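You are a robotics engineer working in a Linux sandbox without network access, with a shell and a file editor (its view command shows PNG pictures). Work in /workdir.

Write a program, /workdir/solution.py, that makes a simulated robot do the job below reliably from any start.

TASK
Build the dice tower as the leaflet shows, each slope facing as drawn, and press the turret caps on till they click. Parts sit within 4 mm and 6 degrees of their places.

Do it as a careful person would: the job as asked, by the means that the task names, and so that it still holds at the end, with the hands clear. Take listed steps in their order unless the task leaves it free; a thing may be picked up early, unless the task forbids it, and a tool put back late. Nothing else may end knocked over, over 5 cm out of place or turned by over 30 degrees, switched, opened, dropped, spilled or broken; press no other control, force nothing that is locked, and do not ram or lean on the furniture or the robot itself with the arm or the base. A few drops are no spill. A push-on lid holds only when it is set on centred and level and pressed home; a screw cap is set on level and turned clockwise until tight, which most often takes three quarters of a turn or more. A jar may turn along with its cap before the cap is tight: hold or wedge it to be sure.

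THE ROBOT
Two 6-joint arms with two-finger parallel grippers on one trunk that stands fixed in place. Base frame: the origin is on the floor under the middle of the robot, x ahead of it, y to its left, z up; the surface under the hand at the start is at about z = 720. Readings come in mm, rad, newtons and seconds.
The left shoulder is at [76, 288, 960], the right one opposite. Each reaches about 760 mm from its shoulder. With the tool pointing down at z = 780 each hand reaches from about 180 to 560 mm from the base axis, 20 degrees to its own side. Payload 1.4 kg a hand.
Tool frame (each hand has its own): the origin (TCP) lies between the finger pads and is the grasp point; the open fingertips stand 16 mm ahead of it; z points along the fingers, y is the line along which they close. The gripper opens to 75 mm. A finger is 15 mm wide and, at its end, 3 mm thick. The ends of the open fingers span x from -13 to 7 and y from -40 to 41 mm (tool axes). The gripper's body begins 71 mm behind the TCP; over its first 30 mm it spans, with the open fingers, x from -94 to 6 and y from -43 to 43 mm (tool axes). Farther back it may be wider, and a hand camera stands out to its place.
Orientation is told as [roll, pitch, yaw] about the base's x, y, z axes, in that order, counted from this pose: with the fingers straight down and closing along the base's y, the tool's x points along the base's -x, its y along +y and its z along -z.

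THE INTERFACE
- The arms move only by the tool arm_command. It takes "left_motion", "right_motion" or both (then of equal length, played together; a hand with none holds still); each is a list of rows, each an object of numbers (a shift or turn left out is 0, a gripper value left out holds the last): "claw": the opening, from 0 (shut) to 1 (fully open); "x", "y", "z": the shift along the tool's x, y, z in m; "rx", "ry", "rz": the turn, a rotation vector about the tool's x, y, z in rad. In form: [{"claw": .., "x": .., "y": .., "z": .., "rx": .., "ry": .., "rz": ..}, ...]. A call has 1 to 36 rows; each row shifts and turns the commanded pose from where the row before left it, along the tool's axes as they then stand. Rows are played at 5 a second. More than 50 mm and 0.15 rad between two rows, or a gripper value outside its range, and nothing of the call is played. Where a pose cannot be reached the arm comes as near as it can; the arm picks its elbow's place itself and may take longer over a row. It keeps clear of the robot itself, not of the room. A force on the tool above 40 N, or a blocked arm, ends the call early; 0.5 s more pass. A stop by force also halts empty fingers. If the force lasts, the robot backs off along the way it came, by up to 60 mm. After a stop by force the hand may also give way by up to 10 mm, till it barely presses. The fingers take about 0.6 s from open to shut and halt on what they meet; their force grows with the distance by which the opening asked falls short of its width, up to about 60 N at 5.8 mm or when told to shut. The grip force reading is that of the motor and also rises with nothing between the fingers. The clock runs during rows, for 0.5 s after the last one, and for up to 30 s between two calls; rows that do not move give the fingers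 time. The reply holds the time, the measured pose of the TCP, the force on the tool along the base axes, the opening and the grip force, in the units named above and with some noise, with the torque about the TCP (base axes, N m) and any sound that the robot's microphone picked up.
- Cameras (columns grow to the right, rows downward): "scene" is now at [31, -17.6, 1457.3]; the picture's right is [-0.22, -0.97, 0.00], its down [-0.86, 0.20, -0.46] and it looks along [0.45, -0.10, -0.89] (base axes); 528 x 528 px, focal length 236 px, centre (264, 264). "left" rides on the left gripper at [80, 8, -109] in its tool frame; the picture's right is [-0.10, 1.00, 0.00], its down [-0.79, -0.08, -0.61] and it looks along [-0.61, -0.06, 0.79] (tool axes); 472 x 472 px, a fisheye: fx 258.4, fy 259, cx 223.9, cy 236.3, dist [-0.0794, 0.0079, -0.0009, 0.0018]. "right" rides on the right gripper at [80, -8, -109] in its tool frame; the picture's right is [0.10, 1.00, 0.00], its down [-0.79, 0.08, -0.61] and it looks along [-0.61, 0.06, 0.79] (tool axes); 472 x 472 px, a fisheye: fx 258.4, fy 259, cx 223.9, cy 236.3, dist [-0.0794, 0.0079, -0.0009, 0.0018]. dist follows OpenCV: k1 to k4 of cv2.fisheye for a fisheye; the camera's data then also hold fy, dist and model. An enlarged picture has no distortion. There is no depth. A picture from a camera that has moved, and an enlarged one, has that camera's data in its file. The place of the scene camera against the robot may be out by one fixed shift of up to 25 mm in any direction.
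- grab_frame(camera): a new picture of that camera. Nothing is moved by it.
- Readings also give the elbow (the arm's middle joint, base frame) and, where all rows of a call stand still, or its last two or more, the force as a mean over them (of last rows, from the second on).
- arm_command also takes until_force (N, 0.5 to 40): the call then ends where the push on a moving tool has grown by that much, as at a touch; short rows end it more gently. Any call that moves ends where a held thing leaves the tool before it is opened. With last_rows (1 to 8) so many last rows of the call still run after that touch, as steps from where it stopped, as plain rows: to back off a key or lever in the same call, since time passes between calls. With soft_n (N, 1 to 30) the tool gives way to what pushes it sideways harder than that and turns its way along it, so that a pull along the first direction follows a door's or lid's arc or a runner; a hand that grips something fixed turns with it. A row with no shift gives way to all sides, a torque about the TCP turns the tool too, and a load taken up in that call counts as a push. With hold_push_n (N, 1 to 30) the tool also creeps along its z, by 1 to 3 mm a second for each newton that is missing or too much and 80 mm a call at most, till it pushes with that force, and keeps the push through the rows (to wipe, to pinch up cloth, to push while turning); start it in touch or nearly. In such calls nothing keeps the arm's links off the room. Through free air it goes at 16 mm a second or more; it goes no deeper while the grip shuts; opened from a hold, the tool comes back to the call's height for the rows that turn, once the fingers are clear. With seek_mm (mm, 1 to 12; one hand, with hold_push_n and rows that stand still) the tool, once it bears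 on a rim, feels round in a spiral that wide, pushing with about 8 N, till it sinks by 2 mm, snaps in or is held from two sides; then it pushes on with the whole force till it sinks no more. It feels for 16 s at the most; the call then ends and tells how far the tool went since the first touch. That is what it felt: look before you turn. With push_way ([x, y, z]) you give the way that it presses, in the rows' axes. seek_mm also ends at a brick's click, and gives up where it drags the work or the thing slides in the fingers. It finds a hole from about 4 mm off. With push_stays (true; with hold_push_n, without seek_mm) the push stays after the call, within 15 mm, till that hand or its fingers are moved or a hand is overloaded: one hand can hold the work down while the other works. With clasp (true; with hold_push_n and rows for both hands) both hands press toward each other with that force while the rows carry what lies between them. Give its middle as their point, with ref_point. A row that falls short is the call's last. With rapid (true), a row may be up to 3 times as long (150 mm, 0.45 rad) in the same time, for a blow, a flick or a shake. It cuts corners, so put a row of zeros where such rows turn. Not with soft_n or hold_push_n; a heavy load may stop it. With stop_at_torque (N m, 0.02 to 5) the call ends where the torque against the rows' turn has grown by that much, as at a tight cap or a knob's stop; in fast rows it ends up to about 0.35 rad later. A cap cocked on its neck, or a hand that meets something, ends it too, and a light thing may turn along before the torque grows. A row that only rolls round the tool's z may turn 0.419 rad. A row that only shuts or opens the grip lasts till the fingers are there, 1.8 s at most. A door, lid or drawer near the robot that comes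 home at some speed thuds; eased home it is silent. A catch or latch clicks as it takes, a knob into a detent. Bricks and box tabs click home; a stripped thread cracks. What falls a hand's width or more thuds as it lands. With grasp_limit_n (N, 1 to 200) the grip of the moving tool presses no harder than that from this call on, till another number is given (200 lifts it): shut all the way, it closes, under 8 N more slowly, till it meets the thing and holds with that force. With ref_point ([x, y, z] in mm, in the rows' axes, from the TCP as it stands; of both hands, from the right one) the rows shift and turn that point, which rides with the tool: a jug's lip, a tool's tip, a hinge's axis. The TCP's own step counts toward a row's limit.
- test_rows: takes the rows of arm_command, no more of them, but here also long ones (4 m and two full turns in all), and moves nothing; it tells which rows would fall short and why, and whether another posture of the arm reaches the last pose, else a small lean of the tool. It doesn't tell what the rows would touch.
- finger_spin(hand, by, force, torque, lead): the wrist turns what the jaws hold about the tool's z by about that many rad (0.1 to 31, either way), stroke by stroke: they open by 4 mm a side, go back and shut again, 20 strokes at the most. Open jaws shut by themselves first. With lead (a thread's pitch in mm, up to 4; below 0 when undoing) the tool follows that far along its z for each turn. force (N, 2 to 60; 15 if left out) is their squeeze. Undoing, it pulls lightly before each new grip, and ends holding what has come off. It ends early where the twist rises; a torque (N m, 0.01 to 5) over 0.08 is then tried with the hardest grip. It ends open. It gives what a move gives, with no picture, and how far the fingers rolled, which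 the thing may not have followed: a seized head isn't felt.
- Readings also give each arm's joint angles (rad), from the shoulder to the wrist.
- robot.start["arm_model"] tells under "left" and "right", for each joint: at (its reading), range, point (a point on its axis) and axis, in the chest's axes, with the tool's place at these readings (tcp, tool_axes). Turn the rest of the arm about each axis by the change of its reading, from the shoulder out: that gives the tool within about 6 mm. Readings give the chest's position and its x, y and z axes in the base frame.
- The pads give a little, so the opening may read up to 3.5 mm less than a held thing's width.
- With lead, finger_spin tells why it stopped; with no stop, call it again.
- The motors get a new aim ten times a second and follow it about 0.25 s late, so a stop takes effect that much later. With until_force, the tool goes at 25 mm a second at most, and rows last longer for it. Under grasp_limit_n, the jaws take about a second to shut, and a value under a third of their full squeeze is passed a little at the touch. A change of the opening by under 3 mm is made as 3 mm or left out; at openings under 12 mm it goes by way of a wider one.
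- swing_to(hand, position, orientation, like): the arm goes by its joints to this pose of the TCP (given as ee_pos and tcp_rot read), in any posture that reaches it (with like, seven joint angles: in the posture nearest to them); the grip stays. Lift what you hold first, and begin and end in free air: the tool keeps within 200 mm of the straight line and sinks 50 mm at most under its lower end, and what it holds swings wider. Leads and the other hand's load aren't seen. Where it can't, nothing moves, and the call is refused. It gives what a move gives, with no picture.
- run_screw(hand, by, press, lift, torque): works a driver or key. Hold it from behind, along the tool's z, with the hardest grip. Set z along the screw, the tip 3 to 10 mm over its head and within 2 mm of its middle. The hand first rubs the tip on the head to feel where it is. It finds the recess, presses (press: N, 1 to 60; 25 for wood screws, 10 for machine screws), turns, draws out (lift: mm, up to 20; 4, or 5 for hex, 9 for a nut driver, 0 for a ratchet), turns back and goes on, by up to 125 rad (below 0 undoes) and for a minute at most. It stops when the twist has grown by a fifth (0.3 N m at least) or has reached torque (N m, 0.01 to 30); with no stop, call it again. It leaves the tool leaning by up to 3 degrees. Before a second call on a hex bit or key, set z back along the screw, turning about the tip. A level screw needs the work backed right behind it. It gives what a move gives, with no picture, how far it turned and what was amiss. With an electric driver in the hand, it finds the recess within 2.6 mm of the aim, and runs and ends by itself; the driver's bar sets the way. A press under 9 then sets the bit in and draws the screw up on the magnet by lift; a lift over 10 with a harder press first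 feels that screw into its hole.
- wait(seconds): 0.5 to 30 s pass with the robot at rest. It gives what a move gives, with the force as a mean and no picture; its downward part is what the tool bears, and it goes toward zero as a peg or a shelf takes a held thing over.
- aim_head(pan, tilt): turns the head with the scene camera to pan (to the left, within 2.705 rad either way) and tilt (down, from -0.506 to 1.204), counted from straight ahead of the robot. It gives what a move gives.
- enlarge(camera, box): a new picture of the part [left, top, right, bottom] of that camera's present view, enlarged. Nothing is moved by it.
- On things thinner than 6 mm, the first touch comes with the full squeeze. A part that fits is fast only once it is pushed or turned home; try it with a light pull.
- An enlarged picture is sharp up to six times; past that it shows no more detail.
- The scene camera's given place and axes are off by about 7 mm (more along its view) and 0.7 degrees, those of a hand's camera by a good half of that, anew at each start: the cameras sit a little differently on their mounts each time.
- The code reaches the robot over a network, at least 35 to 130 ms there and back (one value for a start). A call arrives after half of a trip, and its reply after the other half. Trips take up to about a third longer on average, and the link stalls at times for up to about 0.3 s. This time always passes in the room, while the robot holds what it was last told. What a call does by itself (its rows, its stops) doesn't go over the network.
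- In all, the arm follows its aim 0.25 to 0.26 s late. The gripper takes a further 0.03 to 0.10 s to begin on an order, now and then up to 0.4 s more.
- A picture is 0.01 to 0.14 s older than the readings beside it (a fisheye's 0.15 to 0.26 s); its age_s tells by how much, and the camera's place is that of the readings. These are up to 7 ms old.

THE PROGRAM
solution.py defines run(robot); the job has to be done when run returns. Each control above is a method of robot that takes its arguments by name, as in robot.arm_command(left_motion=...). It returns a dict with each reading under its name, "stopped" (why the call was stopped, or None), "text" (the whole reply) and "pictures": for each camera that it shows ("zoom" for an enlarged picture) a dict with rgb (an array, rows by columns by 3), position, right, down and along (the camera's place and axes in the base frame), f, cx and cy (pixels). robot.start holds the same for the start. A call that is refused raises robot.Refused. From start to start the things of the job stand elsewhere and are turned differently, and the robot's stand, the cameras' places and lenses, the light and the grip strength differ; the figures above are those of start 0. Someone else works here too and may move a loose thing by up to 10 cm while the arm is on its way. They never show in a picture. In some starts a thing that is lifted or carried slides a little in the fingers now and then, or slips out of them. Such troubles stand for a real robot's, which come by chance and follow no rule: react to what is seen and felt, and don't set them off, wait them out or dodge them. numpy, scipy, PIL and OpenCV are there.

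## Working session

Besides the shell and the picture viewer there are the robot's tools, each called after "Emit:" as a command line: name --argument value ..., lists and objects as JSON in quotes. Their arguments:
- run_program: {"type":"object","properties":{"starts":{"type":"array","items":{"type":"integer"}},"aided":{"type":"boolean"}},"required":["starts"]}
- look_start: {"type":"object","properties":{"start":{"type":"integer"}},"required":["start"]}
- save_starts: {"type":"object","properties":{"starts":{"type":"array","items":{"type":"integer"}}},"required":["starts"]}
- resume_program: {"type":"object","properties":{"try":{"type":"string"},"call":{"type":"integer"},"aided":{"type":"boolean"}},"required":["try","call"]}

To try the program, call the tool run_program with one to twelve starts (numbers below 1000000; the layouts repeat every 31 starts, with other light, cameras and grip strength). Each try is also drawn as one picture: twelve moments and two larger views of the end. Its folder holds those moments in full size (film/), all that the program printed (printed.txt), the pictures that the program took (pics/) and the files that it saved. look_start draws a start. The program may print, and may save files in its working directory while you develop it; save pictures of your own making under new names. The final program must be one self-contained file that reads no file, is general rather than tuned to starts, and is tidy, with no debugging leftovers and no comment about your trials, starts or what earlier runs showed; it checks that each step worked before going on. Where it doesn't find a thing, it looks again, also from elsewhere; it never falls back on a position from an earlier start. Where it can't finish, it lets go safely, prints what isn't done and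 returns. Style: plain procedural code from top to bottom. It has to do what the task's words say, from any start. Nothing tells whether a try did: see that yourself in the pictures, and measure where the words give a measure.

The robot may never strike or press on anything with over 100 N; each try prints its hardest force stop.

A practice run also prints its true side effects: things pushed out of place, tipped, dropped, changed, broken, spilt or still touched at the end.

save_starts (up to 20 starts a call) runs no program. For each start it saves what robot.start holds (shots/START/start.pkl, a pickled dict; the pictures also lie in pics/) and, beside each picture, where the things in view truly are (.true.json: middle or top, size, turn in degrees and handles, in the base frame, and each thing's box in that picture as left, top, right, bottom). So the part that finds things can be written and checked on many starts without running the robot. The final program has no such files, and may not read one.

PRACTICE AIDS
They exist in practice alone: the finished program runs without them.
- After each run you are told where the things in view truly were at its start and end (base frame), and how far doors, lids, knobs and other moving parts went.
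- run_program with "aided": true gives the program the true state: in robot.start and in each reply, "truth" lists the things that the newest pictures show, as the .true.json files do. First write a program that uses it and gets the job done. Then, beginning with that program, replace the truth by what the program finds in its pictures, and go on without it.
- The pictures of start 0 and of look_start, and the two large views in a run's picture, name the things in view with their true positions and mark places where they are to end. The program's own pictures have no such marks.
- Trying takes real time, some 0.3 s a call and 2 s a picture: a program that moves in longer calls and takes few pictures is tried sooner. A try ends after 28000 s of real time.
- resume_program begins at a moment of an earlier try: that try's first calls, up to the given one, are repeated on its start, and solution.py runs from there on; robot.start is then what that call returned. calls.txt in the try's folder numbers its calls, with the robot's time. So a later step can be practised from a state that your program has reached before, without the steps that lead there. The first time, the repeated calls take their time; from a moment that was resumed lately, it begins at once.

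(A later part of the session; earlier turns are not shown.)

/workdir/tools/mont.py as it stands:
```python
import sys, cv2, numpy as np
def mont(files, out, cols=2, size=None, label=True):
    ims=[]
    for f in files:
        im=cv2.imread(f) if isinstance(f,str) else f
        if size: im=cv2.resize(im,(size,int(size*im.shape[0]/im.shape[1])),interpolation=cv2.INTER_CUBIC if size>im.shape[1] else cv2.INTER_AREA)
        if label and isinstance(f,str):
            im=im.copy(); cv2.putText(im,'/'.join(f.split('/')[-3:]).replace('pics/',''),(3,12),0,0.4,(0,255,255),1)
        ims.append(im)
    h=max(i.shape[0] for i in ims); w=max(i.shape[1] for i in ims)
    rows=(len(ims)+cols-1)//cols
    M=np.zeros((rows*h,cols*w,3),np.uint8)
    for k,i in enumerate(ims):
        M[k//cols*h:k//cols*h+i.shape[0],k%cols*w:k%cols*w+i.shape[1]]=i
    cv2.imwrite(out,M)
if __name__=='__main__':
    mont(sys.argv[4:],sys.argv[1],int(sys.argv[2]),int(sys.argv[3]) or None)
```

View /tmp/m94.png

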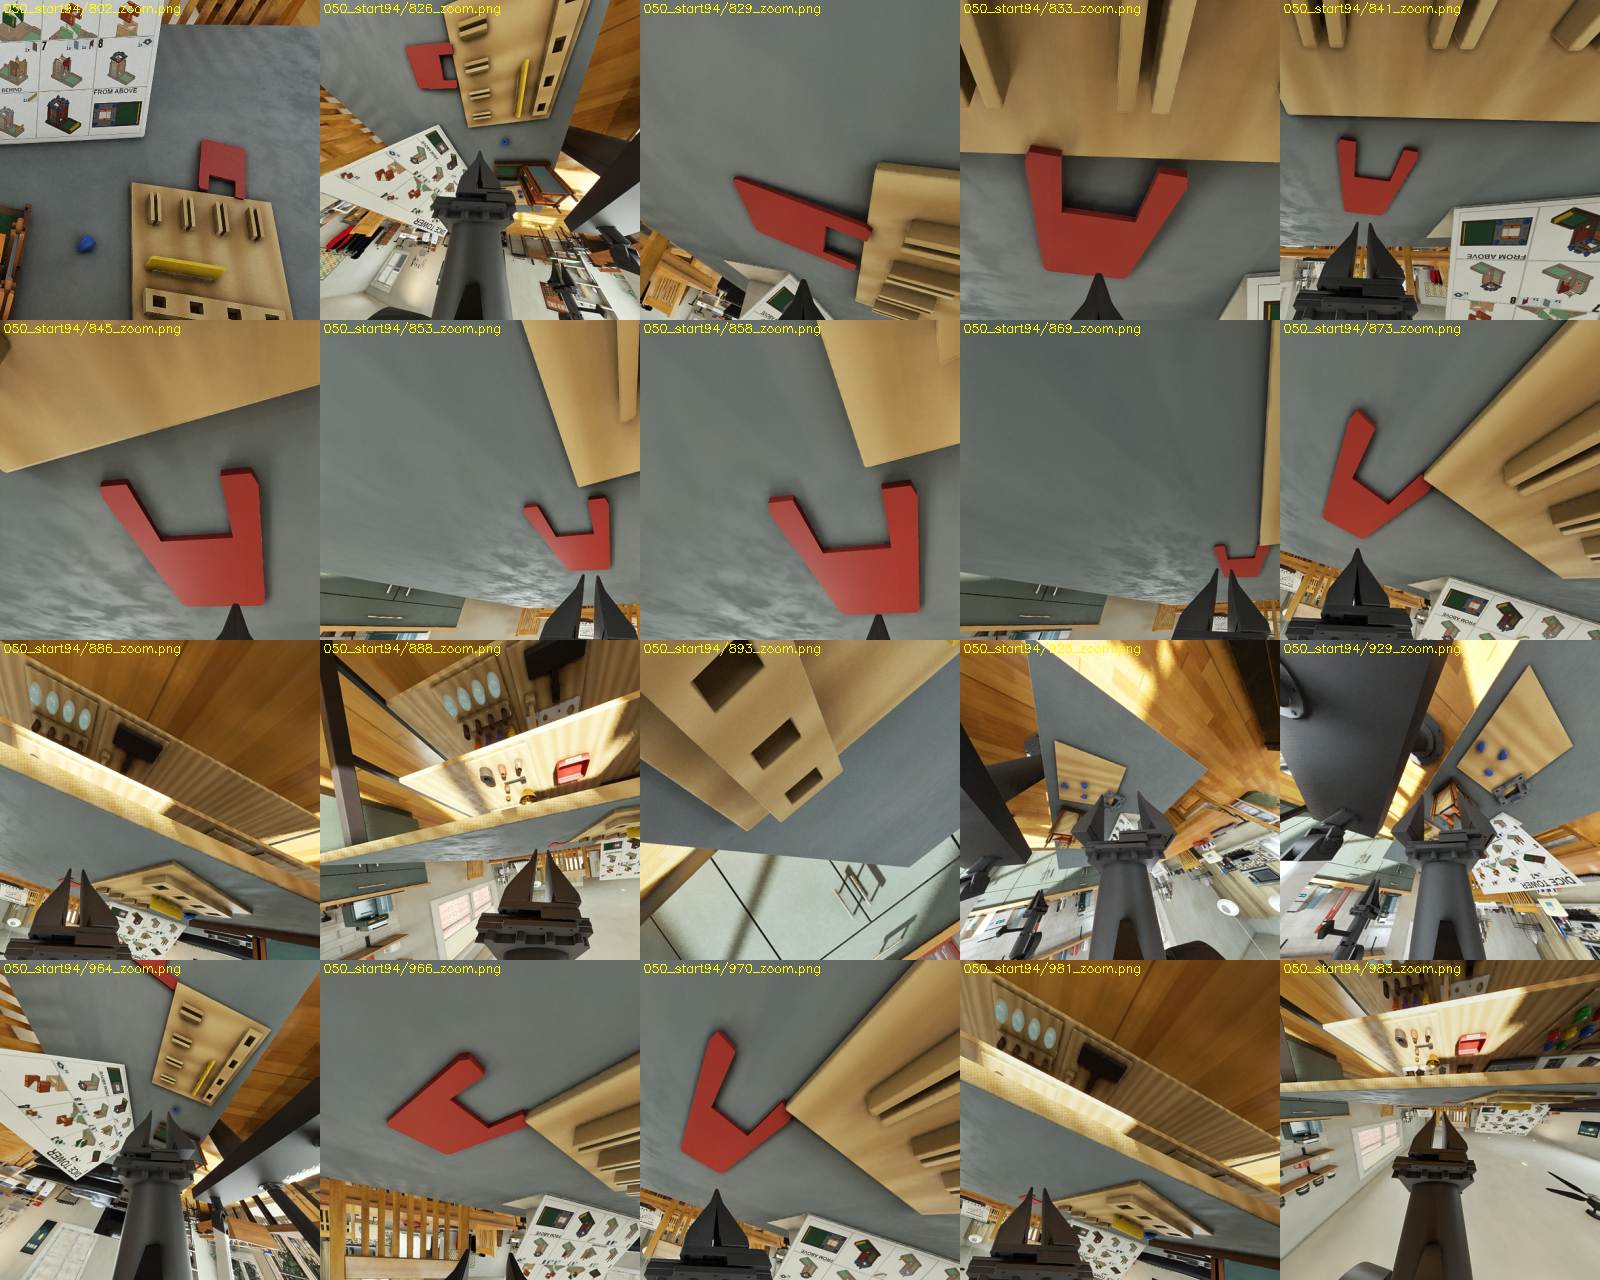

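```bash
cd /workdir && python3 tools/mont.py /tmp/m94b.png 4 400 $(for n in 902 1170 1172 1176 1186 1191 1201 1205 1208; do echo runs/050_start94/pics/${n}_zoom.png; done); ls runs/050_start94/pics | sort -n | tail -6; ls runs/050_start94/film
```

```text
1201_zoom.json
1201_zoom.png
1205_zoom.json
1205_zoom.png
1208_zoom.json
1208_zoom.png
00_0s.png
01_50s.png
02_111s.png
03_238s.png
04_382s.png
05_601s.png
06_829s.png
07_1026s.png
08_1273s.png
09_1752s.png
10_2165s.png
11_2601s.png
```

View /tmp/m94b.png

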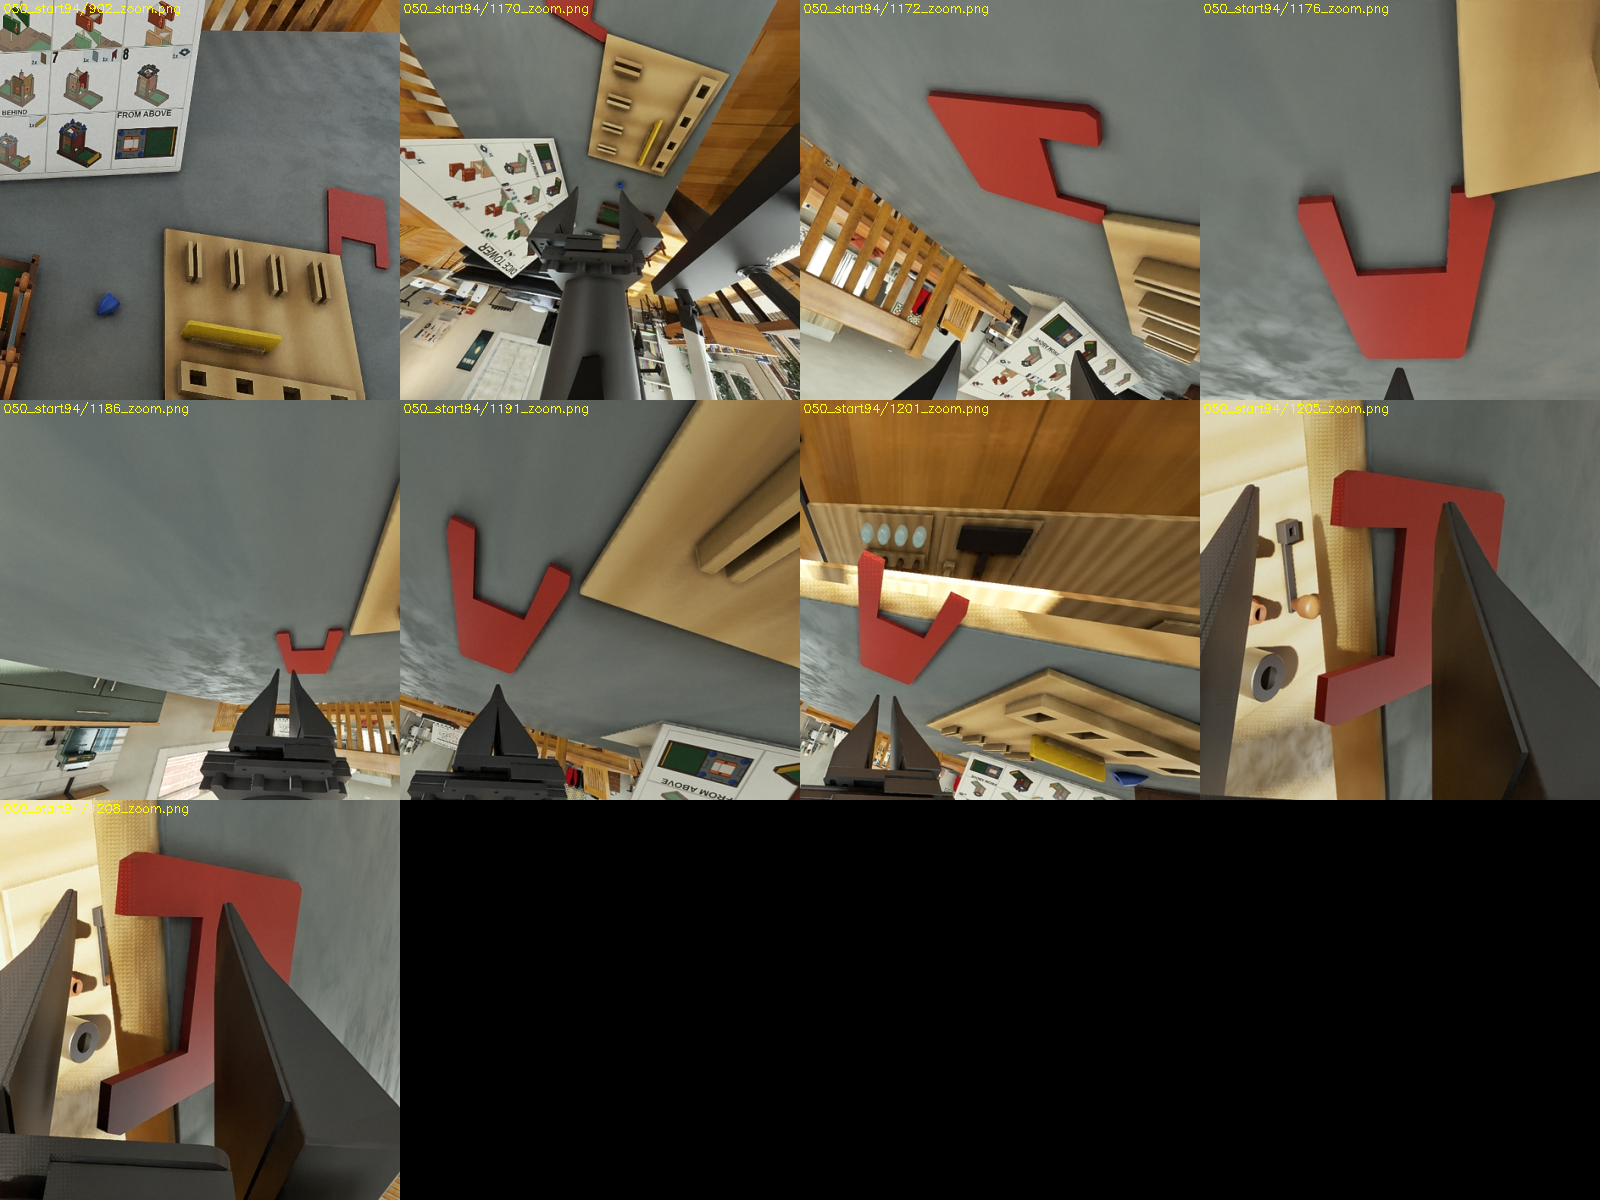

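```bash
cd /workdir && cat src/9a_take.py src/7_plan.py
```

```text
# ---------------------------------------------------------------- taking and setting down

def even_weights(upright=1.0, span=25.0):
    """How much an error counts along and about the room's axes."""
    return np.diag([1, 1, upright, 25, 25, span])


def grip_doubts(part, mm, degrees, lengthwise=1.0):
    """The doubts of a part's pose along and about its axes. Held by its faces, a plate or post lies flat between the pads."""
    if part.kind not in (*PLATES, "post") or not holder_of(part):
        return mm, degrees
    across = np.abs(holder_of(part).grip[1, :3]) > 0.7
    return np.where(across, 0.5, (mm, mm, mm * lengthwise)), np.where(across, degrees, 0.5)


def squared(kind, grip):
    """A grip on a plate or post, with its faces turned flat to the pads and midway between them."""
    if kind not in (*PLATES, "post"):
        return grip
    across, pad = np.abs(grip[1, :3]).argmax(), shift(0, 0, PAD)
    axis = np.cross(grip[:3, across], (0, np.sign(grip[1, across]), 0))
    grip = pad @ from_step(np.r_[0, 0, 0, unit(axis) * np.arcsin(length(axis))]) @ inverse(pad) @ grip
    return shift(0, -moved(grip, KINDS[kind].model.middle)[1]) @ grip


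def allow_for_sliding(views, part):
    """Most edges of an upright part fit at any height, so this tries whether its ends fit better higher up or lower down."""
    fits = [refine(views, part.kind, lifted(part.pose, height), (0.4, 0.4, 2 if height else 0.3), 0.3, screens_besides(part))
            for height in (0, 3.5, -3, -8, -13)]
    set_pose(part, max(fits, key=lambda item: item[1] + 0.02 * (item is fits[0]))[0])


def find_in_fingers(arm):
    """Sees how the held part lies, which may have slid or swung between the pads; tells whether it shows."""
    part, pad, fits = arm.held, shift(0, 0, PAD), []
    corners, screens = KINDS[part.kind].model.corners, screens_besides(part)
    for swings, doubts in (((0, 0, -0.2, 0.2, -0.4, 0.4), (2, 6, 4, 4, 4, 4)), (np.arange(-1.6, 1.7, 0.2), [5] * 17)):
        poses = hand_pose(arm) @ pad @ turn(Y, np.array(swings)) @ inverse(pad) @ squared(part.kind, arm.grip)
        view = hand_view(arm, moved(poses if fits else poses[:1], corners).reshape(-1, 3), 20)
        for pose, doubt in zip(poses, doubts):
            pose, edges, colours = refine([view], part.kind, pose, *grip_doubts(part, doubt, 1.25 * doubt), screens, pose)
            fits.append((pose, edges * (0.75 + 0.25 * colours)))
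            if fits[-1][1] > 0.7 and len(fits) <= 6:
                break
        pose, quality = max(fits, key=lambda item: item[1] + 0.05 * (item is fits[0]))
        if quality > 0.55:
            break
    if quality > 0.45:
        set_pose(part, pose)
        arm.grip = inverse(hand_pose(arm)) @ pose
    return quality > 0.45


def check_grip(arm):
    part, before = arm.held, arm.grip
    if not find_in_fingers(arm):
        raise Trouble(f"the {part.kind} does not show in the fingers")
    if not near(part.kind, before, arm.grip, 7, 7):
        raise Replan


def sight_for_taking(arm, part, planned, doubts, needed=True):
    if not look_at_part(arm, part, *doubts) and needed:
        raise Trouble(f"the {part.kind} is not where it was")
    if not near(part.kind, planned, part.pose, 16, 16):
        raise Replan


def seize(arm, part, held_at, width):
    """Shuts the fingers on a part, which may turn it square to them, and lifts it free."""
    set_fingers(arm, 0)
    least = EMPTY if part.kind in PLATES else (2 * CAP_RADIUS if part.kind == "cap" else width) - 4
    if not least < arm.gap < width + 3:
        raise Trouble(f"the fingers have missed the {part.kind}")
    arm.held, arm.grip, part.home = part, squared(part.kind, inverse(held_at)), part.pose
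    rise, part.rise, part.racked = part.rise, KINDS[part.kind].rise, False
    glide(arm, lifted(hand_pose(arm), rise), 10, free=False)
    check_grip(arm)


def take(arm, part, width, tool):
    """Takes a part with the tool at the given pose. The hand pauses where the room gets narrow."""
    planned, held_at = part.pose, inverse(part.pose) @ tool
    narrow, wide = openings(width)
    others = [thing for thing in obstacles(arm) if thing is not part]
    room = [room_at(arm, part.kind, held_at, tool, part.rise, gap, others) for gap in (narrow, wide)]
    set_fingers(arm, wide if room[1] > min(4, room[0] - 0.5) else narrow)
    travel_to(arm, drawn(tool, part.rise))
    aim_afresh(arm)
    sight_for_taking(arm, part, planned, ((4, 4, 3), 1 if part.racked else 3, 0.035))
    line_up(arm, drawn(part.pose @ held_at, part.rise), (0, 0, PAD), even_weights(0.3 + abs(tool[2, 1])), 2.5)
    heights = np.arange(0, part.rise, 3)
    joints = joints_for(arm, np.array([drawn(part.pose @ held_at, height) for height in heights]))
    tight = heights[clearance(arm, joints, arm.gap, obstacles(arm), floor=False) < 6.5]
    for height, pace in [(tight.max() + 3, 14), (0, 6)] if len(tight) else [(0, 10)]:
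        glide(arm, drawn(part.pose @ held_at, height or 1.5), pace, free=height > 0)
        sight_for_taking(arm, part, planned, (1.5, 0.7 if part.racked else 1.5), height > 0)
        weights = even_weights(max(0.4 if height else 0.8, abs(tool[2, 1])))
        if line_up(arm, drawn(part.pose @ held_at, height), (0, 0, PAD), weights, 1.1) > 5:
            raise Trouble(f"something keeps the hand from the {part.kind}")
    seize(arm, part, held_at, width)


def let_go(arm, rise):
    """Takes all strain off the arm, opens the fingers and draws them up."""
    arm.held = None
    follow(arm, [joints_now(arm)], free=False)
    set_fingers(arm, openings(arm.gap + 1.5)[0])
    glide(arm, lifted(hand_pose(arm), rise), free=False)


def same_turn(kind, pose, like):
    """The pose of a part, turned in the way that looks the same and comes nearest to another pose."""
    turned = pose @ spins(KINDS[kind].folds)
    return untwisted(kind, turned[np.einsum("nij,ij->n", turned[:, :3, :3], like[:3, :3]).argmax()], like)


def lower_onto(arm, pose, rise):
    """Sets the held part down at a pose from right above it, and lets go."""
    goal = same_turn(arm.held.kind, pose, arm.held.pose) @ inverse(arm.grip)
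    glide(arm, lifted(goal, 9))
    line_up(arm, lifted(goal, 7), arm.grip[:3, 3], np.diag([0.4, 0.4, 0.4, 70, 70, 30]), 1.1)
    glide(arm, lifted(goal, -5), 4, free=False)
    let_go(arm, rise)


def set_down(arm, place, tools):
    """Sets the held part down. One that could topple stays between the fingers, which slide along it to the next grasp."""
    part = arm.held
    travel_to(arm, lifted(tools[0], place.rise))
    check_grip(arm)
    lower_onto(arm, place.pose, 0 if place.keeper else place.rise)
    if place.keeper:
        glide(arm, tools[1], 8, free=False)
        seize(arm, part, inverse(part.pose) @ hand_pose(arm), 4)
    elif not look_at_part(arm, part, (3, 3, 2), 3):
        raise Trouble(f"the {part.kind} does not stand as it was set down")
    part.sure = True


def put_back(arm):
    """Sets the held part down where it was taken from or, failing that, on free ground as low as the arm can."""
    part, shape, dice, poses = arm.held, KINDS[arm.held.kind].model, world.dice, []
    for place in free_places(part, 200):
        tool = turn(Z, dice.uniform(-np.pi, np.pi)) @ turn(Y, dice.uniform(-0.8, 0.8)) @ DOWN
        pose, spot = tool @ arm.grip, moved(place.pose, shape.middle)
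        lowest = min(moved(pose, shape.corners)[:, 2].min(), (HAND_OUTLINE @ tool[2]).min() - 5)
        poses.append(shift(*(spot - moved(pose, shape.middle))[:2], ground(spot) - lowest) @ pose)
    for pose in [part.home, *sorted(poses, key=lambda pose: moved(pose, shape.balance)[2])]:
        joints = joints_for(arm, np.array([lifted(pose, height) for height in (5, 30, part.rise)]) @ inverse(arm.grip))
        if leeway(arm, joints).min() > 0 and clearance(arm, joints, arm.gap, obstacles(arm), part, False).min() > -3:
            travel(arm, joints[-1])
            lower_onto(arm, pose, part.rise)
            part.sure = part.kind == "base"
            return
    raise Trouble(f"no place to set the {part.kind} down")


# ---------------------------------------------------------------- planning grasps

PAD = 8.0
ACROSS = {X: turn(Z, np.pi / 2), Y: np.eye(4), Z: turn(X, np.pi / 2)}


def hold(point, width, cost, across=ACROSS[Y], pad=PAD, tilts=range(0, 360, 10)):
    """A point of a part that may lie between the pads, pad ahead of the TCP, with the tool tilted by these degrees."""
    poses = shift(*point) @ across @ turn(Y, np.radians(tilts))[:, None] @ spins(2) @ shift(0, 0, -pad)
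    return [Record(pose=pose, width=width, cost=cost) for pose in poses.reshape(-1, 4, 4)]


def cap_hold(askew):
    """Holds on a cap with the closing line turned by an angle from right across it toward its axis."""
    profile = np.array([(0, s * radius, z) for s in SIGNS for radius, z in CAP_PROFILE])
    along = profile @ turn(X, askew)[:3, 1]
    return hold(profile[[along.argmin(), along.argmax()]].mean(0), np.ptp(along), 7, turn(X, askew), 10.5)


SLOPE_HOLDS = ([hold((x, 0, 26), 58, abs(x) / 60) for x in (-20, -10, 0, 10, 20)]
               + [hold((0, y, 28), 66, 3, ACROSS[X]) for y in (-23.5, 23.5)]
               + [hold((0, y, 22), 44, 3, ACROSS[Z]) for y in (-21, 21)])
PANEL_HOLDS = ([hold((x, 0, z), 4, abs(x) / 50 + (z - 118) / 20) for x in (-20, 0, 20) for z in (118, 123, 127)]
               + [hold((x, 0, z), 4, 4) for x in (-29, 29) for z in (13, 120)])
HOLDS = dict(
    base=[hold((x, y, 20), 10, abs(x - 80) / 8) for x in (73, 80, 88) for y in (-57, 57)],
    ramp=SLOPE_HOLDS, chute=SLOPE_HOLDS, wall=PANEL_HOLDS, window=PANEL_HOLDS, gate=PANEL_HOLDS,
    post=([hold((0, 0, z), 18, (z - 120) / 40) for z in (120, 130, 138)]
          + [hold((2, 0, z), 18, 3 + abs(125 - z) / 30, pad=11) for z in (20, 60, 95, 125, 141)]),
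    crown=[hold((0, 52, z), 12, (z - 19) / 6) for z in (20, 22)],
    cap=([hold((0, 0, z), 2 * CAP_RADIUS, (z - 8.5) / 6, pad=10.5, tilts=range(37, 330, 5)) for z in (8.5, 10.5)]
         + [hold((0, 0, 15.2), 30.5, 5, ACROSS[Z], 10.5, range(0, 30, 5))]
         + [cap_hold(askew) for askew in (0.25, 0.49, 0.9, 1.2)]),
    fence=([hold((x, 0, 24), 6, abs(x) / 50) for x in (-20, 0, 20)] + [hold((x, 0, 17), 6, 3) for x in (-44, 44)]
           + [hold((x, y, 17), 34, 3, ACROSS[Z], 16, range(45, 360, 90)) for x in (-30, 30) for y in (-2, 2)]))
# How a part may be set down on its way, to be taken anew.
STAGES = dict(base=[UPRIGHT], ramp=[UPRIGHT, *SIDEWAYS], chute=[UPRIGHT, *SIDEWAYS], post=[PRONE], crown=[UPRIGHT],
              cap=KINDS["cap"].rests, **dict.fromkeys(PLATES, [UPRIGHT, OVER, PRONE, inverse(PRONE)]))


def grasps_of(kind):
    """The grasps in which the hand keeps clear of the part: the tool's pose in the part's frame, a width and a cost."""
    grasps = []
    for grasp in sum(HOLDS[kind], []):
        balls = hand_balls(grasp.width + 2)
        room = box_distances(moved(grasp.pose, balls[:, :3]), np.eye(4), KINDS[kind].model.boxes) - balls[:, 3]
        if kind == "cap" or room.min() > 0.5:
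            grasps.append(grasp)
    return grasps


def place_at(pose, rise, aside=(0, 0), lean=1.25, cost=0.0, step=None, keeper=None):
    """Where a part may lie. It comes down from rise above it, which it may reach from aside; lean limits the tool;
    keeper is the arm that has to stay with the part there, lest it topple."""
    return Record(pose=pose, rise=rise, aside=aside, lean=lean, cost=cost, step=step, keeper=keeper)


def seat_place(step, base_pose):
    rise = max(step.entries[0] + 25, KINDS[step.kind].rise)
    return place_at(base_pose @ step.seat, rise, base_pose[:2, :2] @ step.aside, step.lean, step=step)


def openings(width):
    """A narrow and a wide opening of the fingers for a thing of this width."""
    return min(max(width + 8, 13), OPEN), min(width + 20, OPEN)


def drawn(tool, distance):
    """A pose of the tool drawn up as steeply as it can go without moving along its closing line."""
    return shift(*distance * unit(UP - tool[:3, 1] * tool[2, 1])) @ tool


def tool_poses(kind, place, grasps):
    """The tool's poses at a place, for each turn of the part that looks the same and each grasp."""
    return (place.pose @ spins(KINDS[kind].folds))[:, None] @ np.array([grasp.pose for grasp in grasps])


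def grasp_costs(arm, kind, place, grasps):
    """How awkward each of those poses is for the arm; infinite where it cannot take them."""
    tools = tool_poses(kind, place, grasps)
    lean, askew = np.arccos(-tools[..., 2, 2].clip(-1, 1)), np.abs(tools[..., 2, 1])
    lowest = (tools[..., 2, :] @ HAND_OUTLINE.T).min(-1) - askew * [grasp.width / 2 + 7 for grasp in grasps]
    fit_for = (lean < place.lean) & (askew < (0.85 if kind != "cap" else 0.2)) & (lowest > finger_ground(moved(tools, (0, 0, PAD))))
    if place.keeper:
        top = moved(place.pose, KINDS[kind].model.corners)[:, 2].max()
        fit_for &= (arm is place.keeper) & (tools[..., :3, 1] @ place.pose[:3, 1] > 0) & (tools[..., 2, 3] > top - 25)
    costs, extra = np.full(lean.shape, np.inf), 0
    for above in (shift(), shift(*place.aside, place.rise)):
        joints = joints_for(arm, above @ tools[fit_for])
        spare, (elbow, sideways) = leeway(arm, joints), joints[:, [2, 4]].T
        strained = 3 * np.exp(-spare / 0.09) + 3 * np.exp(-(elbow / 0.7) ** 3) + 0.15 * sideways ** 2
        extra = extra + np.where(spare > 0.03, strained, np.inf)
    costs[fit_for] = extra + (1.5 * (lean / place.lean) ** 2 + 6 * askew + [grasp.cost for grasp in grasps])[fit_for]
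    return costs


def room_at(arm, kind, held_at, tool, rise, gap, things):
    """The least room that the open hand has in a grasp and on the way up from it. It may brush a board's edge."""
    heights = np.r_[0, 7, np.arange(15, rise, 15), rise]
    joints = joints_for(arm, np.array([drawn(tool, height) for height in heights]))
    itself = [new_thing(kind, tool @ inverse(held_at))] if kind != "cap" else []
    balls = hand_balls(gap + 3)
    hand, heel = moved(tool, balls[:, :3]) - balls[:, 3:] * UP, moved(tool, HEEL)
    fingers = moved(tool, hand_balls(gap)[:2 * len(FINGER_POINTS), :3])
    if any((points[:, 2] < finger_ground(points, inset) - give).any()
           for points, inset, give in ((hand, 6, 0.7), (fingers, 4, 3), (heel, -8, 0))):
        return -1.0
    if leeway(arm, joints).min() < 0 or clearance(arm, joints[:6], gap + 3, itself, floor=False).min() < 0.8:
        return -1.0
    room = clearance(arm, joints, gap, things, floor=False).min()
    return min(room, 1.25) if (fingers[:, 2] < finger_ground(fingers, -2)).any() else room


def odd_grasp(kind):
    """One of the usual grasps, a little turned and, unless a pad bears on a cap's tip or rim, shifted and shallower."""
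    dice, pad = world.dice, shift(0, 0, 10)
    grasp = world.grasps[kind][dice.integers(len(world.grasps[kind]))]
    play = kind != "cap" or grasp.width == 2 * CAP_RADIUS
    change = turn(Y, dice.uniform(-0.09, 0.09)) @ shift(*play * dice.uniform((-3, 0, -3.5), (3, 0, 0)))
    return Record(pose=grasp.pose @ pad @ change @ inverse(pad), width=grasp.width, cost=grasp.cost)


def rim_grasp(kind):
    """A grasp anywhere on the rim of a plate. It may come at a slant to the faces, which then turn flat to the pads."""
    dice, shape = world.dice, KINDS[kind].model
    side = shift(*shape.middle) @ turn(Y, dice.integers(4) * np.pi / 2) @ turn(Z, dice.integers(2) * np.pi)
    half, thick, back = moved(inverse(side), shape.corners).max(0)
    depth, slant, tilt = dice.uniform((7, -0.7, -0.9), (22, 0.7, 0.9))
    rim, skew = side @ shift(dice.uniform(-1, 1) * (half - 8), 0, -back), (depth + 3) * np.tan(slant)
    pose = rim @ turn(X, slant) @ shift(0, skew / 2, depth) @ turn(Y, tilt) @ shift(0, 0, -16)
    cost = 40 / depth + 10 * abs(slant) if inside(shape.solids, moved(rim, [(-5, 0, 5), (5, 0, 5)])).all() else np.inf
    return Record(pose=pose, width=2 * thick / np.cos(slant) + abs(skew), cost=cost)


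def within_reach(part, chance_grasp, most):
    """Of many grasps picked by chance, some that an arm can take where the part lies."""
    grasps = [chance_grasp(part.kind) for _ in range(12000)]
    costs = [grasp_costs(arm, part.kind, place_at(part.pose, part.rise), grasps) for arm in world.arms]
    return [grasp for grasp, cost in zip(grasps, np.min(costs, (0, 1))) if np.isfinite(cost)][:most]


def holder_of(part):
    return next((arm for arm in world.arms if arm.held is part), None)


def plan_hop(part, goals, stages, grasps):
    """The first hop of the easiest way to bring a part to one of the goals, perhaps by way of other places.

    Gives the arm, the grasp's width, the place to go to, and the tool's poses at both ends of each hop; or None.
    """
    holder = holder_of(part)
    grasps = grasps + ([Record(pose=inverse(holder.grip), width=holder.gap, cost=0.0)] if holder else [])
    places = [place_at(part.pose, part.rise), *goals, *stages]
    things = others_than(part)
    costs = np.array([[grasp_costs(arm, part.kind, place, grasps) for arm in world.arms] for place in places], np.float32)
    checked = np.zeros(costs.shape, bool)
    for a, tool in part.failures:
        alike = np.einsum("...ij,ij", tool_poses(part.kind, places[0], grasps)[..., :3, :3], tool[:3, :3]) > 2.85
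        costs[0, a] += 1 + 2.5 * alike
    costs += world.dice.uniform(0, min(len(part.failures), 3) * 0.6, len(grasps))
    if holder:
        costs[0], checked[0] = np.inf, True
        costs[0, world.arms.index(holder), 0, -1] = 0
    easiest, tolls = costs.min(2), np.array([place.cost for place in places])
    for _ in range(1500):
        onward = [np.where([place in goals for place in places], tolls, np.inf)]
        carried = []
        for _ in range(4):
            carried.append((easiest + onward[-1][:, None, None]).min(0))
            onward.append((easiest + carried[-1]).min((1, 2)) + tolls + 6)
        hops = int(np.argmin([costs_left[0] for costs_left in onward]))
        if not np.isfinite(onward[hops][0]):
            break
        visits, here = [], 0
        for left in range(hops - 1, -1, -1):
            a, g = np.unravel_index((easiest[here] + carried[left]).argmin(), easiest[here].shape)
            there = (easiest[:, a, g] + onward[left]).argmin()
            visits += [(p, a, costs[p, a, :, g].argmin(), g) for p in (here, there)]
            here = there
        tools = [tool_poses(part.kind, places[p], [grasps[g]])[s, 0] for p, _, s, g in visits]
        doubtful = [(visit, tool) for visit, tool in zip(visits, tools) if not checked[visit]]
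        if not doubtful:
            return Record(arm=world.arms[visits[0][1]], width=grasps[visits[0][3]].width, place=places[visits[1][0]], tools=tools)
        for (p, a, s, g), tool in doubtful:
            room = room_at(world.arms[a], part.kind, grasps[g].pose, tool, places[p].rise, grasps[g].width + 5, things)
            costs[p, a, s, g] += np.inf if room < 1.2 else 2.5 / (room - 0.7) + max(10 - room, 0) / 10 - 0.8
            checked[p, a, s, g], easiest[p, a, g] = True, costs[p, a, :, g].min()
    return None


def footprint(kind, poses):
    shape = KINDS[kind].model
    return moved(poses, np.vstack([shape.edges[::len(shape.edges) // 60 + 1], shape.spots[:40]])) * (1, 1, 0)


def set_on_table(kind, poses):
    """Those of the poses at which a part rests level on the table or on a board, raised to that height."""
    rim = footprint(kind, poses)
    levels = np.array([ground(rim + (x, y, 0)) for x, y in product((-9, 9), (-9, 9))])
    poses = poses.copy()
    poses[:, 2, 3] += levels.max((0, 2))
    return poses[(np.ptp(levels, axis=(0, 2)) == 0) & (depth_inside(world.table, rim).min(1) > 25)]


def free_places(part, count, rest=UPRIGHT, keeper=None):
    """Places where a part can rest, away from all else and if possible from the table's edge.

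    They are near the keeper, if an arm is to stay with the part; if not, they leave the building site free.
    """
    dice, tries = world.dice, 1500
    poses = turn(Z, dice.uniform(-np.pi, np.pi, tries)) @ resting(part.kind, rest)
    middle, wide = (keeper.root[1, 3], 350) if keeper else (35, 485)
    poses[:, :2, 3] += dice.uniform((220, middle - wide), (600, middle + wide), (tries, 2))
    poses = set_on_table(part.kind, poses)
    rim = footprint(part.kind, poses) + (TABLE + (26 if keeper else 14)) * UP
    room = distances(rim, others_than(part), 100).min(1)
    if part.kind != "base" and not keeper:
        room = np.minimum(room, distances(rim, [new_thing("base", world.site)], 160).min(1) - 50)
    costs = 40 / room.clip(1) + (140 - depth_inside(world.table, rim).min(1)).clip(0) / 20
    return [place_at(poses[k], KINDS[part.kind].rise, cost=costs[k], keeper=keeper) for k in np.flatnonzero(room > 16)[:count]]


def stages_for(part):
    """Places to set a part down on its way. A slope or post that stands upright is kept so.

    A panel is left alone only on its long edge, and only if it has to change hands.
    """
    keep_upright = part.racked or part.kind in ("ramp", "chute", "post") and part.pose[2, 2] > 0.9 and not holder_of(part)
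    rests = [rest for rest in STAGES[part.kind] if rest is UPRIGHT or not keep_upright]
    if part.kind not in PANELS:
        return [place for rest in rests for place in free_places(part, 50, rest)]
    alone = [place for rest in rests[2:] for place in free_places(part, 30, rest)]
    for place in alone:
        place.cost += 20
    return alone + [place for rest, arm in product(rests, world.arms) for place in free_places(part, 35, rest, arm)]


def pick_up_plan(part):
    """A hop that just picks a loose plate up somehow, with no place to go to as yet; or None."""
    grasps = within_reach(part, rim_grasp, 1200) if part.kind in PLATES and not holder_of(part) else []
    plan = plan_hop(part, [place_at(part.pose, part.rise)], [], grasps) if grasps else None
    if plan:
        plan.place = None
    return plan


def plan_for(part, goals):
    """The next hop for a part, or None."""
    usual, fallen = world.grasps[part.kind], abs(part.pose[2, 1]) > 0.3
    return (fallen and pick_up_plan(part) or plan_hop(part, goals, stages_for(part), usual)
            or plan_hop(part, goals, stages_for(part), usual + within_reach(part, odd_grasp, 500))
            or (None if fallen else pick_up_plan(part)))
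```

```bash
cd /workdir && for d in runs/049_*; do echo "== $d"; grep -E "Trying|Stopped|Not built|built\.|clear" $d/printed.txt | cut -c1-130; done; cat runs/050_start109/printed.txt; cat tools/build.py; cat tools/dropp.py
```

```text
== runs/049_start1
Trying again: the right arm did not get there (forced: the held thing left the tool).
Trying again: the wall is not where it was.
Trying again: no way to take the wall.
Trying again: no way to take the wall.
Trying again: no way to take the wall.
Trying again: no way to take the wall.
Trying again: no way to take the wall.
Trying again: no way to take the wall.
Trying again: no way to take the wall.
Trying again: the right arm did not get there (forced: the held thing left the tool).
Trying again: the right arm did not get there (stopped in row 10 (right hand): the force on the tool passed its limit at 40 N (the
The tower is built.
== runs/049_start10
Trying again: the right arm did not get there (forced: the held thing left the tool).
Trying again: the right arm did not get there (forced: the held thing left the tool).
The tower is built.
== runs/049_start11
Trying again: the right arm did not get there (forced: the held thing left the tool).
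Trying again: the right arm did not get there (forced: the held thing left the tool).
The tower is built.
== runs/049_start13
Trying again: the right arm did not get there (forced: the held thing left the tool).
Trying again: the right arm did not get there (forced: the held thing left the tool).
The tower is built.
== runs/049_start14
Trying again: the right arm did not get there (forced: the held thing left the tool).
Trying again: the window is not where it was.
Trying again: the window is not where it seemed to be.
Trying again: the window is not where it seemed to be.
Trying again: the window is not where it was.
Trying again: the window is not where it seemed to be.
Trying again: the right arm did not get there (forced: the held thing left the tool).
The tower is built.
== runs/049_start3
Trying again: the right arm did not get there (forced: the held thing left the tool).
Trying again: the right arm did not get there (forced: the held thing left the tool).
The tower is built.
== runs/049_start4
Trying again: the right arm did not get there (forced: the held thing left the tool).
Trying again: the wall is not where it was.
Trying again: the window is not where it was.
Trying again: the window is not where it seemed to be.
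Trying again: the window is not where it was.
Trying again: the window is not where it seemed to be.
Trying again: the window is not where it seemed to be.
Trying again: the window is not where it was.
Trying again: the window is not where it was.
Trying again: the window is not where it was.
Trying again: the gate is not where it was.
Trying again: the right arm did not get there (stopped in row 14 (right hand): the force on the tool passed its limit at 40 N (the
Trying again: the right arm did not get there (stopped in row 27 (right hand): the force on the tool passed its limit at 40 N (the
Trying again: no way to take the gate.
Trying again: the gate is not where it seemed to be.
Trying again: the gate is not where it seemed to be.
Trying again: the gate is not where it seemed to be.
Trying again: the gate is not where it seemed to be.
The tower is built.
== runs/049_start6
Trying again: the right arm did not get there (forced: the held thing left the tool).
Trying again: the fingers have missed the wall.
Trying again: the right arm did not get there (stopped in row 8 (right hand): the held thing left the tool; the commanded pose is 
Trying again: the right arm did not get there (forced: the held thing left the tool).
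The tower is built.
== runs/049_start7
Trying again: the right arm did not get there (forced: the held thing left the tool).
Trying again: the right arm did not get there (forced: the held thing left the tool).
Trying again: the right arm did not get there (stopped in row 7 (right hand): the held thing left the tool; the commanded pose is 
The tower is built.
== runs/049_start9
Trying again: the right arm did not get there (forced: the held thing left the tool).
Trying again: the wall is not where it seemed to be.
Trying again: the wall is not where it seemed to be.
Trying again: the wall is not where it seemed to be.
Trying again: the wall is not where it seemed to be.
Trying again: no way to take the wall.
Trying again: the wall is not where it seemed to be.
Trying again: the wall is not where it seemed to be.
Trying again: the right arm did not get there (forced: the held thing left the tool).
The tower is built.
Trying again: the left hand's camera does not find the base.
Trying again: no free way for the left arm.
The tower is built.
import glob,sys
def source(): return ''.join(open(f).read() for f in sorted(glob.glob('/workdir/src/[0-9]*.py')))
if __name__=='__main__':
    s=source()
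    if len(sys.argv)>1: s+='\n\nMODE=%r\n'%sys.argv[1:]+open('/workdir/tools/tail.py').read().replace('#EXTRA',''.join(open('/workdir/tools/%s.py'%a[6:]).read() for a in sys.argv if a.startswith('extra=')))
    open('/workdir/solution.py','w').write(s); print(s.count('\n'),'lines')
_build_in2, _travel_to2 = build_in, travel_to
D.drops = None
def build_in(arm, place, tool):
    if D.drops is None:
        D.rng = np.random.default_rng(int(abs(world.robot.start['left_ee_pos'][0]) * 10) + int(OPT.get('seed', 0)))
        D.drops = [] if 'resume' in OPT else list(D.rng.choice(eval(OPT['drop']), int(OPT.get('drops', 1)), replace=False))
    k = STEPS.index(place.step)
    if k in D.drops:
        D.drops.remove(k); inner = world.robot; row = int(D.rng.integers(4, 13))
        class Dropper:
            start = inner.start; Refused = inner.Refused
            def __getattr__(s, name): return getattr(inner, name)
            def arm_command(s, **kw):
                key = arm.name + '_motion'; rows = kw[key][:row + 3]; rows[min(row, len(rows) - 1) - 1]['claw'] = (arm.gap + 10) / 75; world.robot = inner
                inner.arm_command(**{key: rows}); r = inner.arm_command(**{key: [dict(claw=0.0)] * 3}); say('FORCED DROP', k, row)
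                return {**r, 'stopped': 'forced: the held thing left the tool'}
        world.robot = Dropper()
    return _build_in2(arm, place, tool)
```

```bash
cd /workdir && ls src; cat src/z*.py 2>/dev/null | head -5; cat tools/sol.py; cat tools/lost.py | head -60; cat tools/dragt.py | head -50
```

```text
0_head.py
1_parts.py
2_vision.py
3_find.py
4_arm.py
5_room.py
6_look.py
7_plan.py
8_track.py
9a_take.py
9b_flat.py
9c_build.py
9d_job.py
import os; os.environ['OPENBLAS_NUM_THREADS']='1'
import glob,pickle,time,sys,json
for _f in sorted(glob.glob('/workdir/src/[0-9]*.py')): exec(compile(open(_f).read(),_f,'exec'))
from mont import mont
np.set_printoptions(linewidth=200,suppress=True,precision=2)
def load(run): return {e['n']:e for e in pickle.load(open(f'/workdir/runs/{run}/log.pkl','rb'))}
def pic(e): return list(e['r']['pictures'].values())[0]
def draw(v,bodies,screens=(),scale=1,crop=None,im=None):
    if im is None: im=cv2.resize(np.ascontiguousarray(v.rgb[:,:,::-1]),None,fx=scale,fy=scale,interpolation=cv2.INTER_CUBIC)
    U=[]
    for b in bodies:
        i=seen_edges(v,b,[*bodies,*screens])
        if not len(i): continue
        u,n,_,_=trace(v,b,i); d,s=nearest_edge(v,u,n,2); U.append(u)
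        for p,dd,ss in zip((u+.5)*scale-.5,d,s):
            cv2.circle(im,(int(round(p[0]*8)),int(round(p[1]*8))),5,(0,255,0) if abs(dd)<0.9 and ss>0.03 else (255,0,255),-1,cv2.LINE_AA,3)
    if crop and U:
        U=np.vstack(U)*scale; lo=np.maximum(U.min(0)-crop,0).astype(int); hi=(U.max(0)+crop).astype(int); im=im[lo[1]:hi[1],lo[0]:hi[0]]
    return im
NAMES={'dice tower base':'base','dice ramp':'ramp','dice chute':'chute','corner post':'post','wall panel':'wall','window panel':'window','gate panel':'gate','tower crown':'crown','end fence':'fence','turret cap':'cap'}
def true_pose(t):
    k=NAMES[t['name']]; return k,shift(*t['centre'])@turn(Z,np.radians(t['yaw']))@shift(*-KINDS[k].model.middle)
def mosaic(L):
    T=[pic(e) for e in L.values() if e['tag']=='tile']; lo=np.min([(-t['cx'],-t['cy']) for t in T],0); hi=np.max([(528-t['cx'],528-t['cy']) for t in T],0)
    im=np.zeros((int(hi[1]-lo[1])+1,int(hi[0]-lo[0])+1,3),np.uint8)
    for t in T:
        M=np.array([[1,0,-t['cx']-lo[0]],[0,1,-t['cy']-lo[1]]]); cv2.warpAffine(t['rgb'],M,im.shape[1::-1],im,cv2.INTER_CUBIC,cv2.BORDER_TRANSPARENT)
    return {**T[0],'rgb':im,'cx':-lo[0],'cy':-lo[1]}
def load_world(st):
    d=pickle.load(open(f'/workdir/shots/world{st}.pkl','rb')); world.__dict__.update(d); world.things=[new_thing(t.kind,t.pose) for t in d['things']]+[new_thing(k,shift(0,0,720)) for k in ('mast','trunk')]
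    world.arms=[new_arm('left',1),new_arm('right',-1)]; world.dice=np.random.default_rng(0); world.mirages=[]; world.clicks=0
    for a in world.arms: a.reading=np.array([0.9*a.side,0.3,1.4,1.3,0,0]); a.mount=shift(80,8*a.side,-109)
    if not hasattr(world,'grasps'): world.grasps={k:grasps_of(k) for k in HOLDS}
def unflat(x, seen):
    if x[0] == 'R':
        if x[2] not in seen: seen[x[2]] = Record(); seen[x[2]].__dict__.update({k: unflat(v, seen) for k, v in x[1].items()})
        return seen[x[2]]
    if x[0] in 'LT': return (list if x[0] == 'L' else tuple)(unflat(v, seen) for v in x[1])
    return x[1]
def states(run):
    out=[]
    with open(f'/workdir/runs/{run}/states.pkl','rb') as f:
        while True:
            try: out.append(pickle.load(f))
            except EOFError: return out
class Replay:
    def __init__(s,run,n): s.run=run; s.n=n
    def enlarge(s,**k):
        s.n+=1; return {'pictures':{'zoom':saved_pic(s.run,s.n)}}
def saved_pic(run,n):
    calls=[int(l.split()[0]) for l in open(f'/workdir/runs/{run}/calls.txt') if 'enlarge' in l]
    files=sorted(glob.glob(f'/workdir/runs/{run}/pics/*_zoom.png'),key=lambda f:int(os.path.basename(f).split('_')[0]))
    p=files[calls.index(n)-len(calls)][:-4]; c=json.load(open(p+'.json')); c['rgb']=cv2.imread(p+'.png')[:,:,::-1].copy(); return c
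def restore(run,s):
    w,args=unflat(s[4],{}); world.__dict__.update(w.__dict__); world.robot=Replay(run,s[0]); world.lenses=pickle.load(open(f'/workdir/runs/{run}/lenses.pkl','rb'))
    if not hasattr(world,'grasps'): world.grasps={k:grasps_of(k) for k in HOLDS}
    return args
def state_at(run,n,name): return [s for s in states(run) if s[0]==n and s[2]==name][-1]
import builtins
LAST=Record(fit=None)
_fit0=fit
def fit(views,bodies,screens=(),*a,**k):
    _fit0(views,bodies,screens,*a,**k); LAST.fit=(views,bodies,screens); LAST.all=getattr(LAST,'all',[])[-30:]+[LAST.fit]
def overlays(f=None,scale=1.5):
    views,bodies,screens=f or LAST.fit; return [draw(v,bodies,screens,scale) for v in views]
from sol import *
import sol
_id=identify; R=[]
def identify(*a,**k):
    t=time.time(); r=_id(*a,**k); R.append((r,a[2],time.time()-t)); return r
sol.identify=identify
C=(('023_start69',527,'wall',(499,-192,739)),('023_start73',519,'window',(451,-235,756)),('023_start2',495,'wall',(674,-246,760)))
for r,n,kind,true in [C[int(i)] for i in sys.argv[1:]]:
  s=[s for s in states(r) if s[2]=='survey' and s[0]>=n][0]; restore(r,s)
  calls=[int(l.split()[0]) for l in open(f'/workdir/runs/{r}/calls.txt') if 'enlarge' in l]; world.robot.n=min(c for c in calls if c>s[0])-1
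  world.things=[t for t in world.things if t.kind!=kind or t.step or t.racked]; k=len(world.things); R.clear()
  for a in world.arms: a.reading=np.array([0.9*a.side,0.3,1.4,1.3,0,0]); a.held=None
  v=overview(); t=time.time(); search_table(v,0.72); print(r,true,round(time.time()-t),round(sum(x[2] for x in R)),[(x.kind,middle_of(x),x.pose[:3,1]) for x in world.things[k:]],flush=True)
  for j,((p,q),p0,_) in sorted(enumerate(R),key=lambda x:-x[1][0][1])[:5]: print('  ',j,round(q,2),moved(p,KINDS[kind].model.middle).round(),p[:3,1],possible(kind,p,world.things[:k],12),flush=True)
  for x in world.things[k:]:
    t=time.time(); p=plan_for(x,[seat_place([s for s in STEPS if s.kind==x.kind][0],the_base().pose)]); print('  plan',round(time.time()-t),p and (p.arm.name,p.width,p.tools[0][:3].T.ravel()),flush=True)
def _run(robot):
    set_up(robot); get_bearings(); world.site = the_base().pose
    part = [p for p in world.things if p.kind in PANELS and not p.racked][0]
    arm = world.arms[1]
    def true():
        hand_view(arm, middle_of(part), 60)
        return min((np.array(t['centre']) for t in D.truth if t.get('name') == 'wall panel'), key=lambda c: c[2])
    t0 = None
    for tilt, askew, gap, force in TESTS:
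        set_fingers(arm, gap)
        way = np.array([40.0, 0, 0]) * (1 if middle_of(part)[0] < 375 else -1)
        S = [shift(*middle_of(part) + 2 * UP) @ spin @ DOWN @ turn(Y, tilt) @ turn(X, askew) @ shift(*-TIPS) for spin in spins(24)]
        S = [s for s in sorted(S, key=lambda s: -leeway(arm, joints_for(arm, s))) if can_drag(part, arm, s, way)]
        if not S: print(tilt, askew, 'no'); continue
        start = lifted(S[0], abs(S[0][2, 1]) * gap / 2)
        travel_to(arm, lifted(start, 25))
        if t0 is None: t0 = true()
        glide(arm, lifted(start, -2), 5, free=False)
        p0 = moved(hand_pose(arm), TIPS)
        path = np.array(line(arm, shift(*way) @ start, 7))
        follow(arm, path, strain(arm, path, 0.4 * force * unit(way) - force * UP, TIPS), free=False)
        p1 = moved(hand_pose(arm), TIPS); F = D.last['right_contact_force']
        follow(arm, [joints_now(arm)], free=False); glide(arm, lifted(hand_pose(arm), 25), free=False)
        t1 = true(); print(tilt, askew, gap, force, 'hand', fmt(p1 - p0, 0), 'panel', fmt(t1 - t0, 0), 'z %.0f' % p1[2])
        part.pose = shift(*t1 - t0) @ part.pose; t0 = t1
TESTS = [(0, 0, 0, 3.5), (0.3, 0, 0, 3.5), (0.6, 0, 0, 3.5), (0.8, 0, 0, 3.5), (-0.3, 0, 0, 3.5), (-0.6, 0, 0, 3.5), (-0.8, 0, 0, 3.5), (-0.8, 0, 0, 7), (-0.8, 0, 14, 3.5),
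         (0, 0.15, 0, 3.5), (0, 0.3, 0, 3.5), (0, 0.6, 0, 3.5), (0, 0.9, 0, 3.5), (0, 0.6, 0, 7), (-0.6, 0.3, 0, 3.5)]
```

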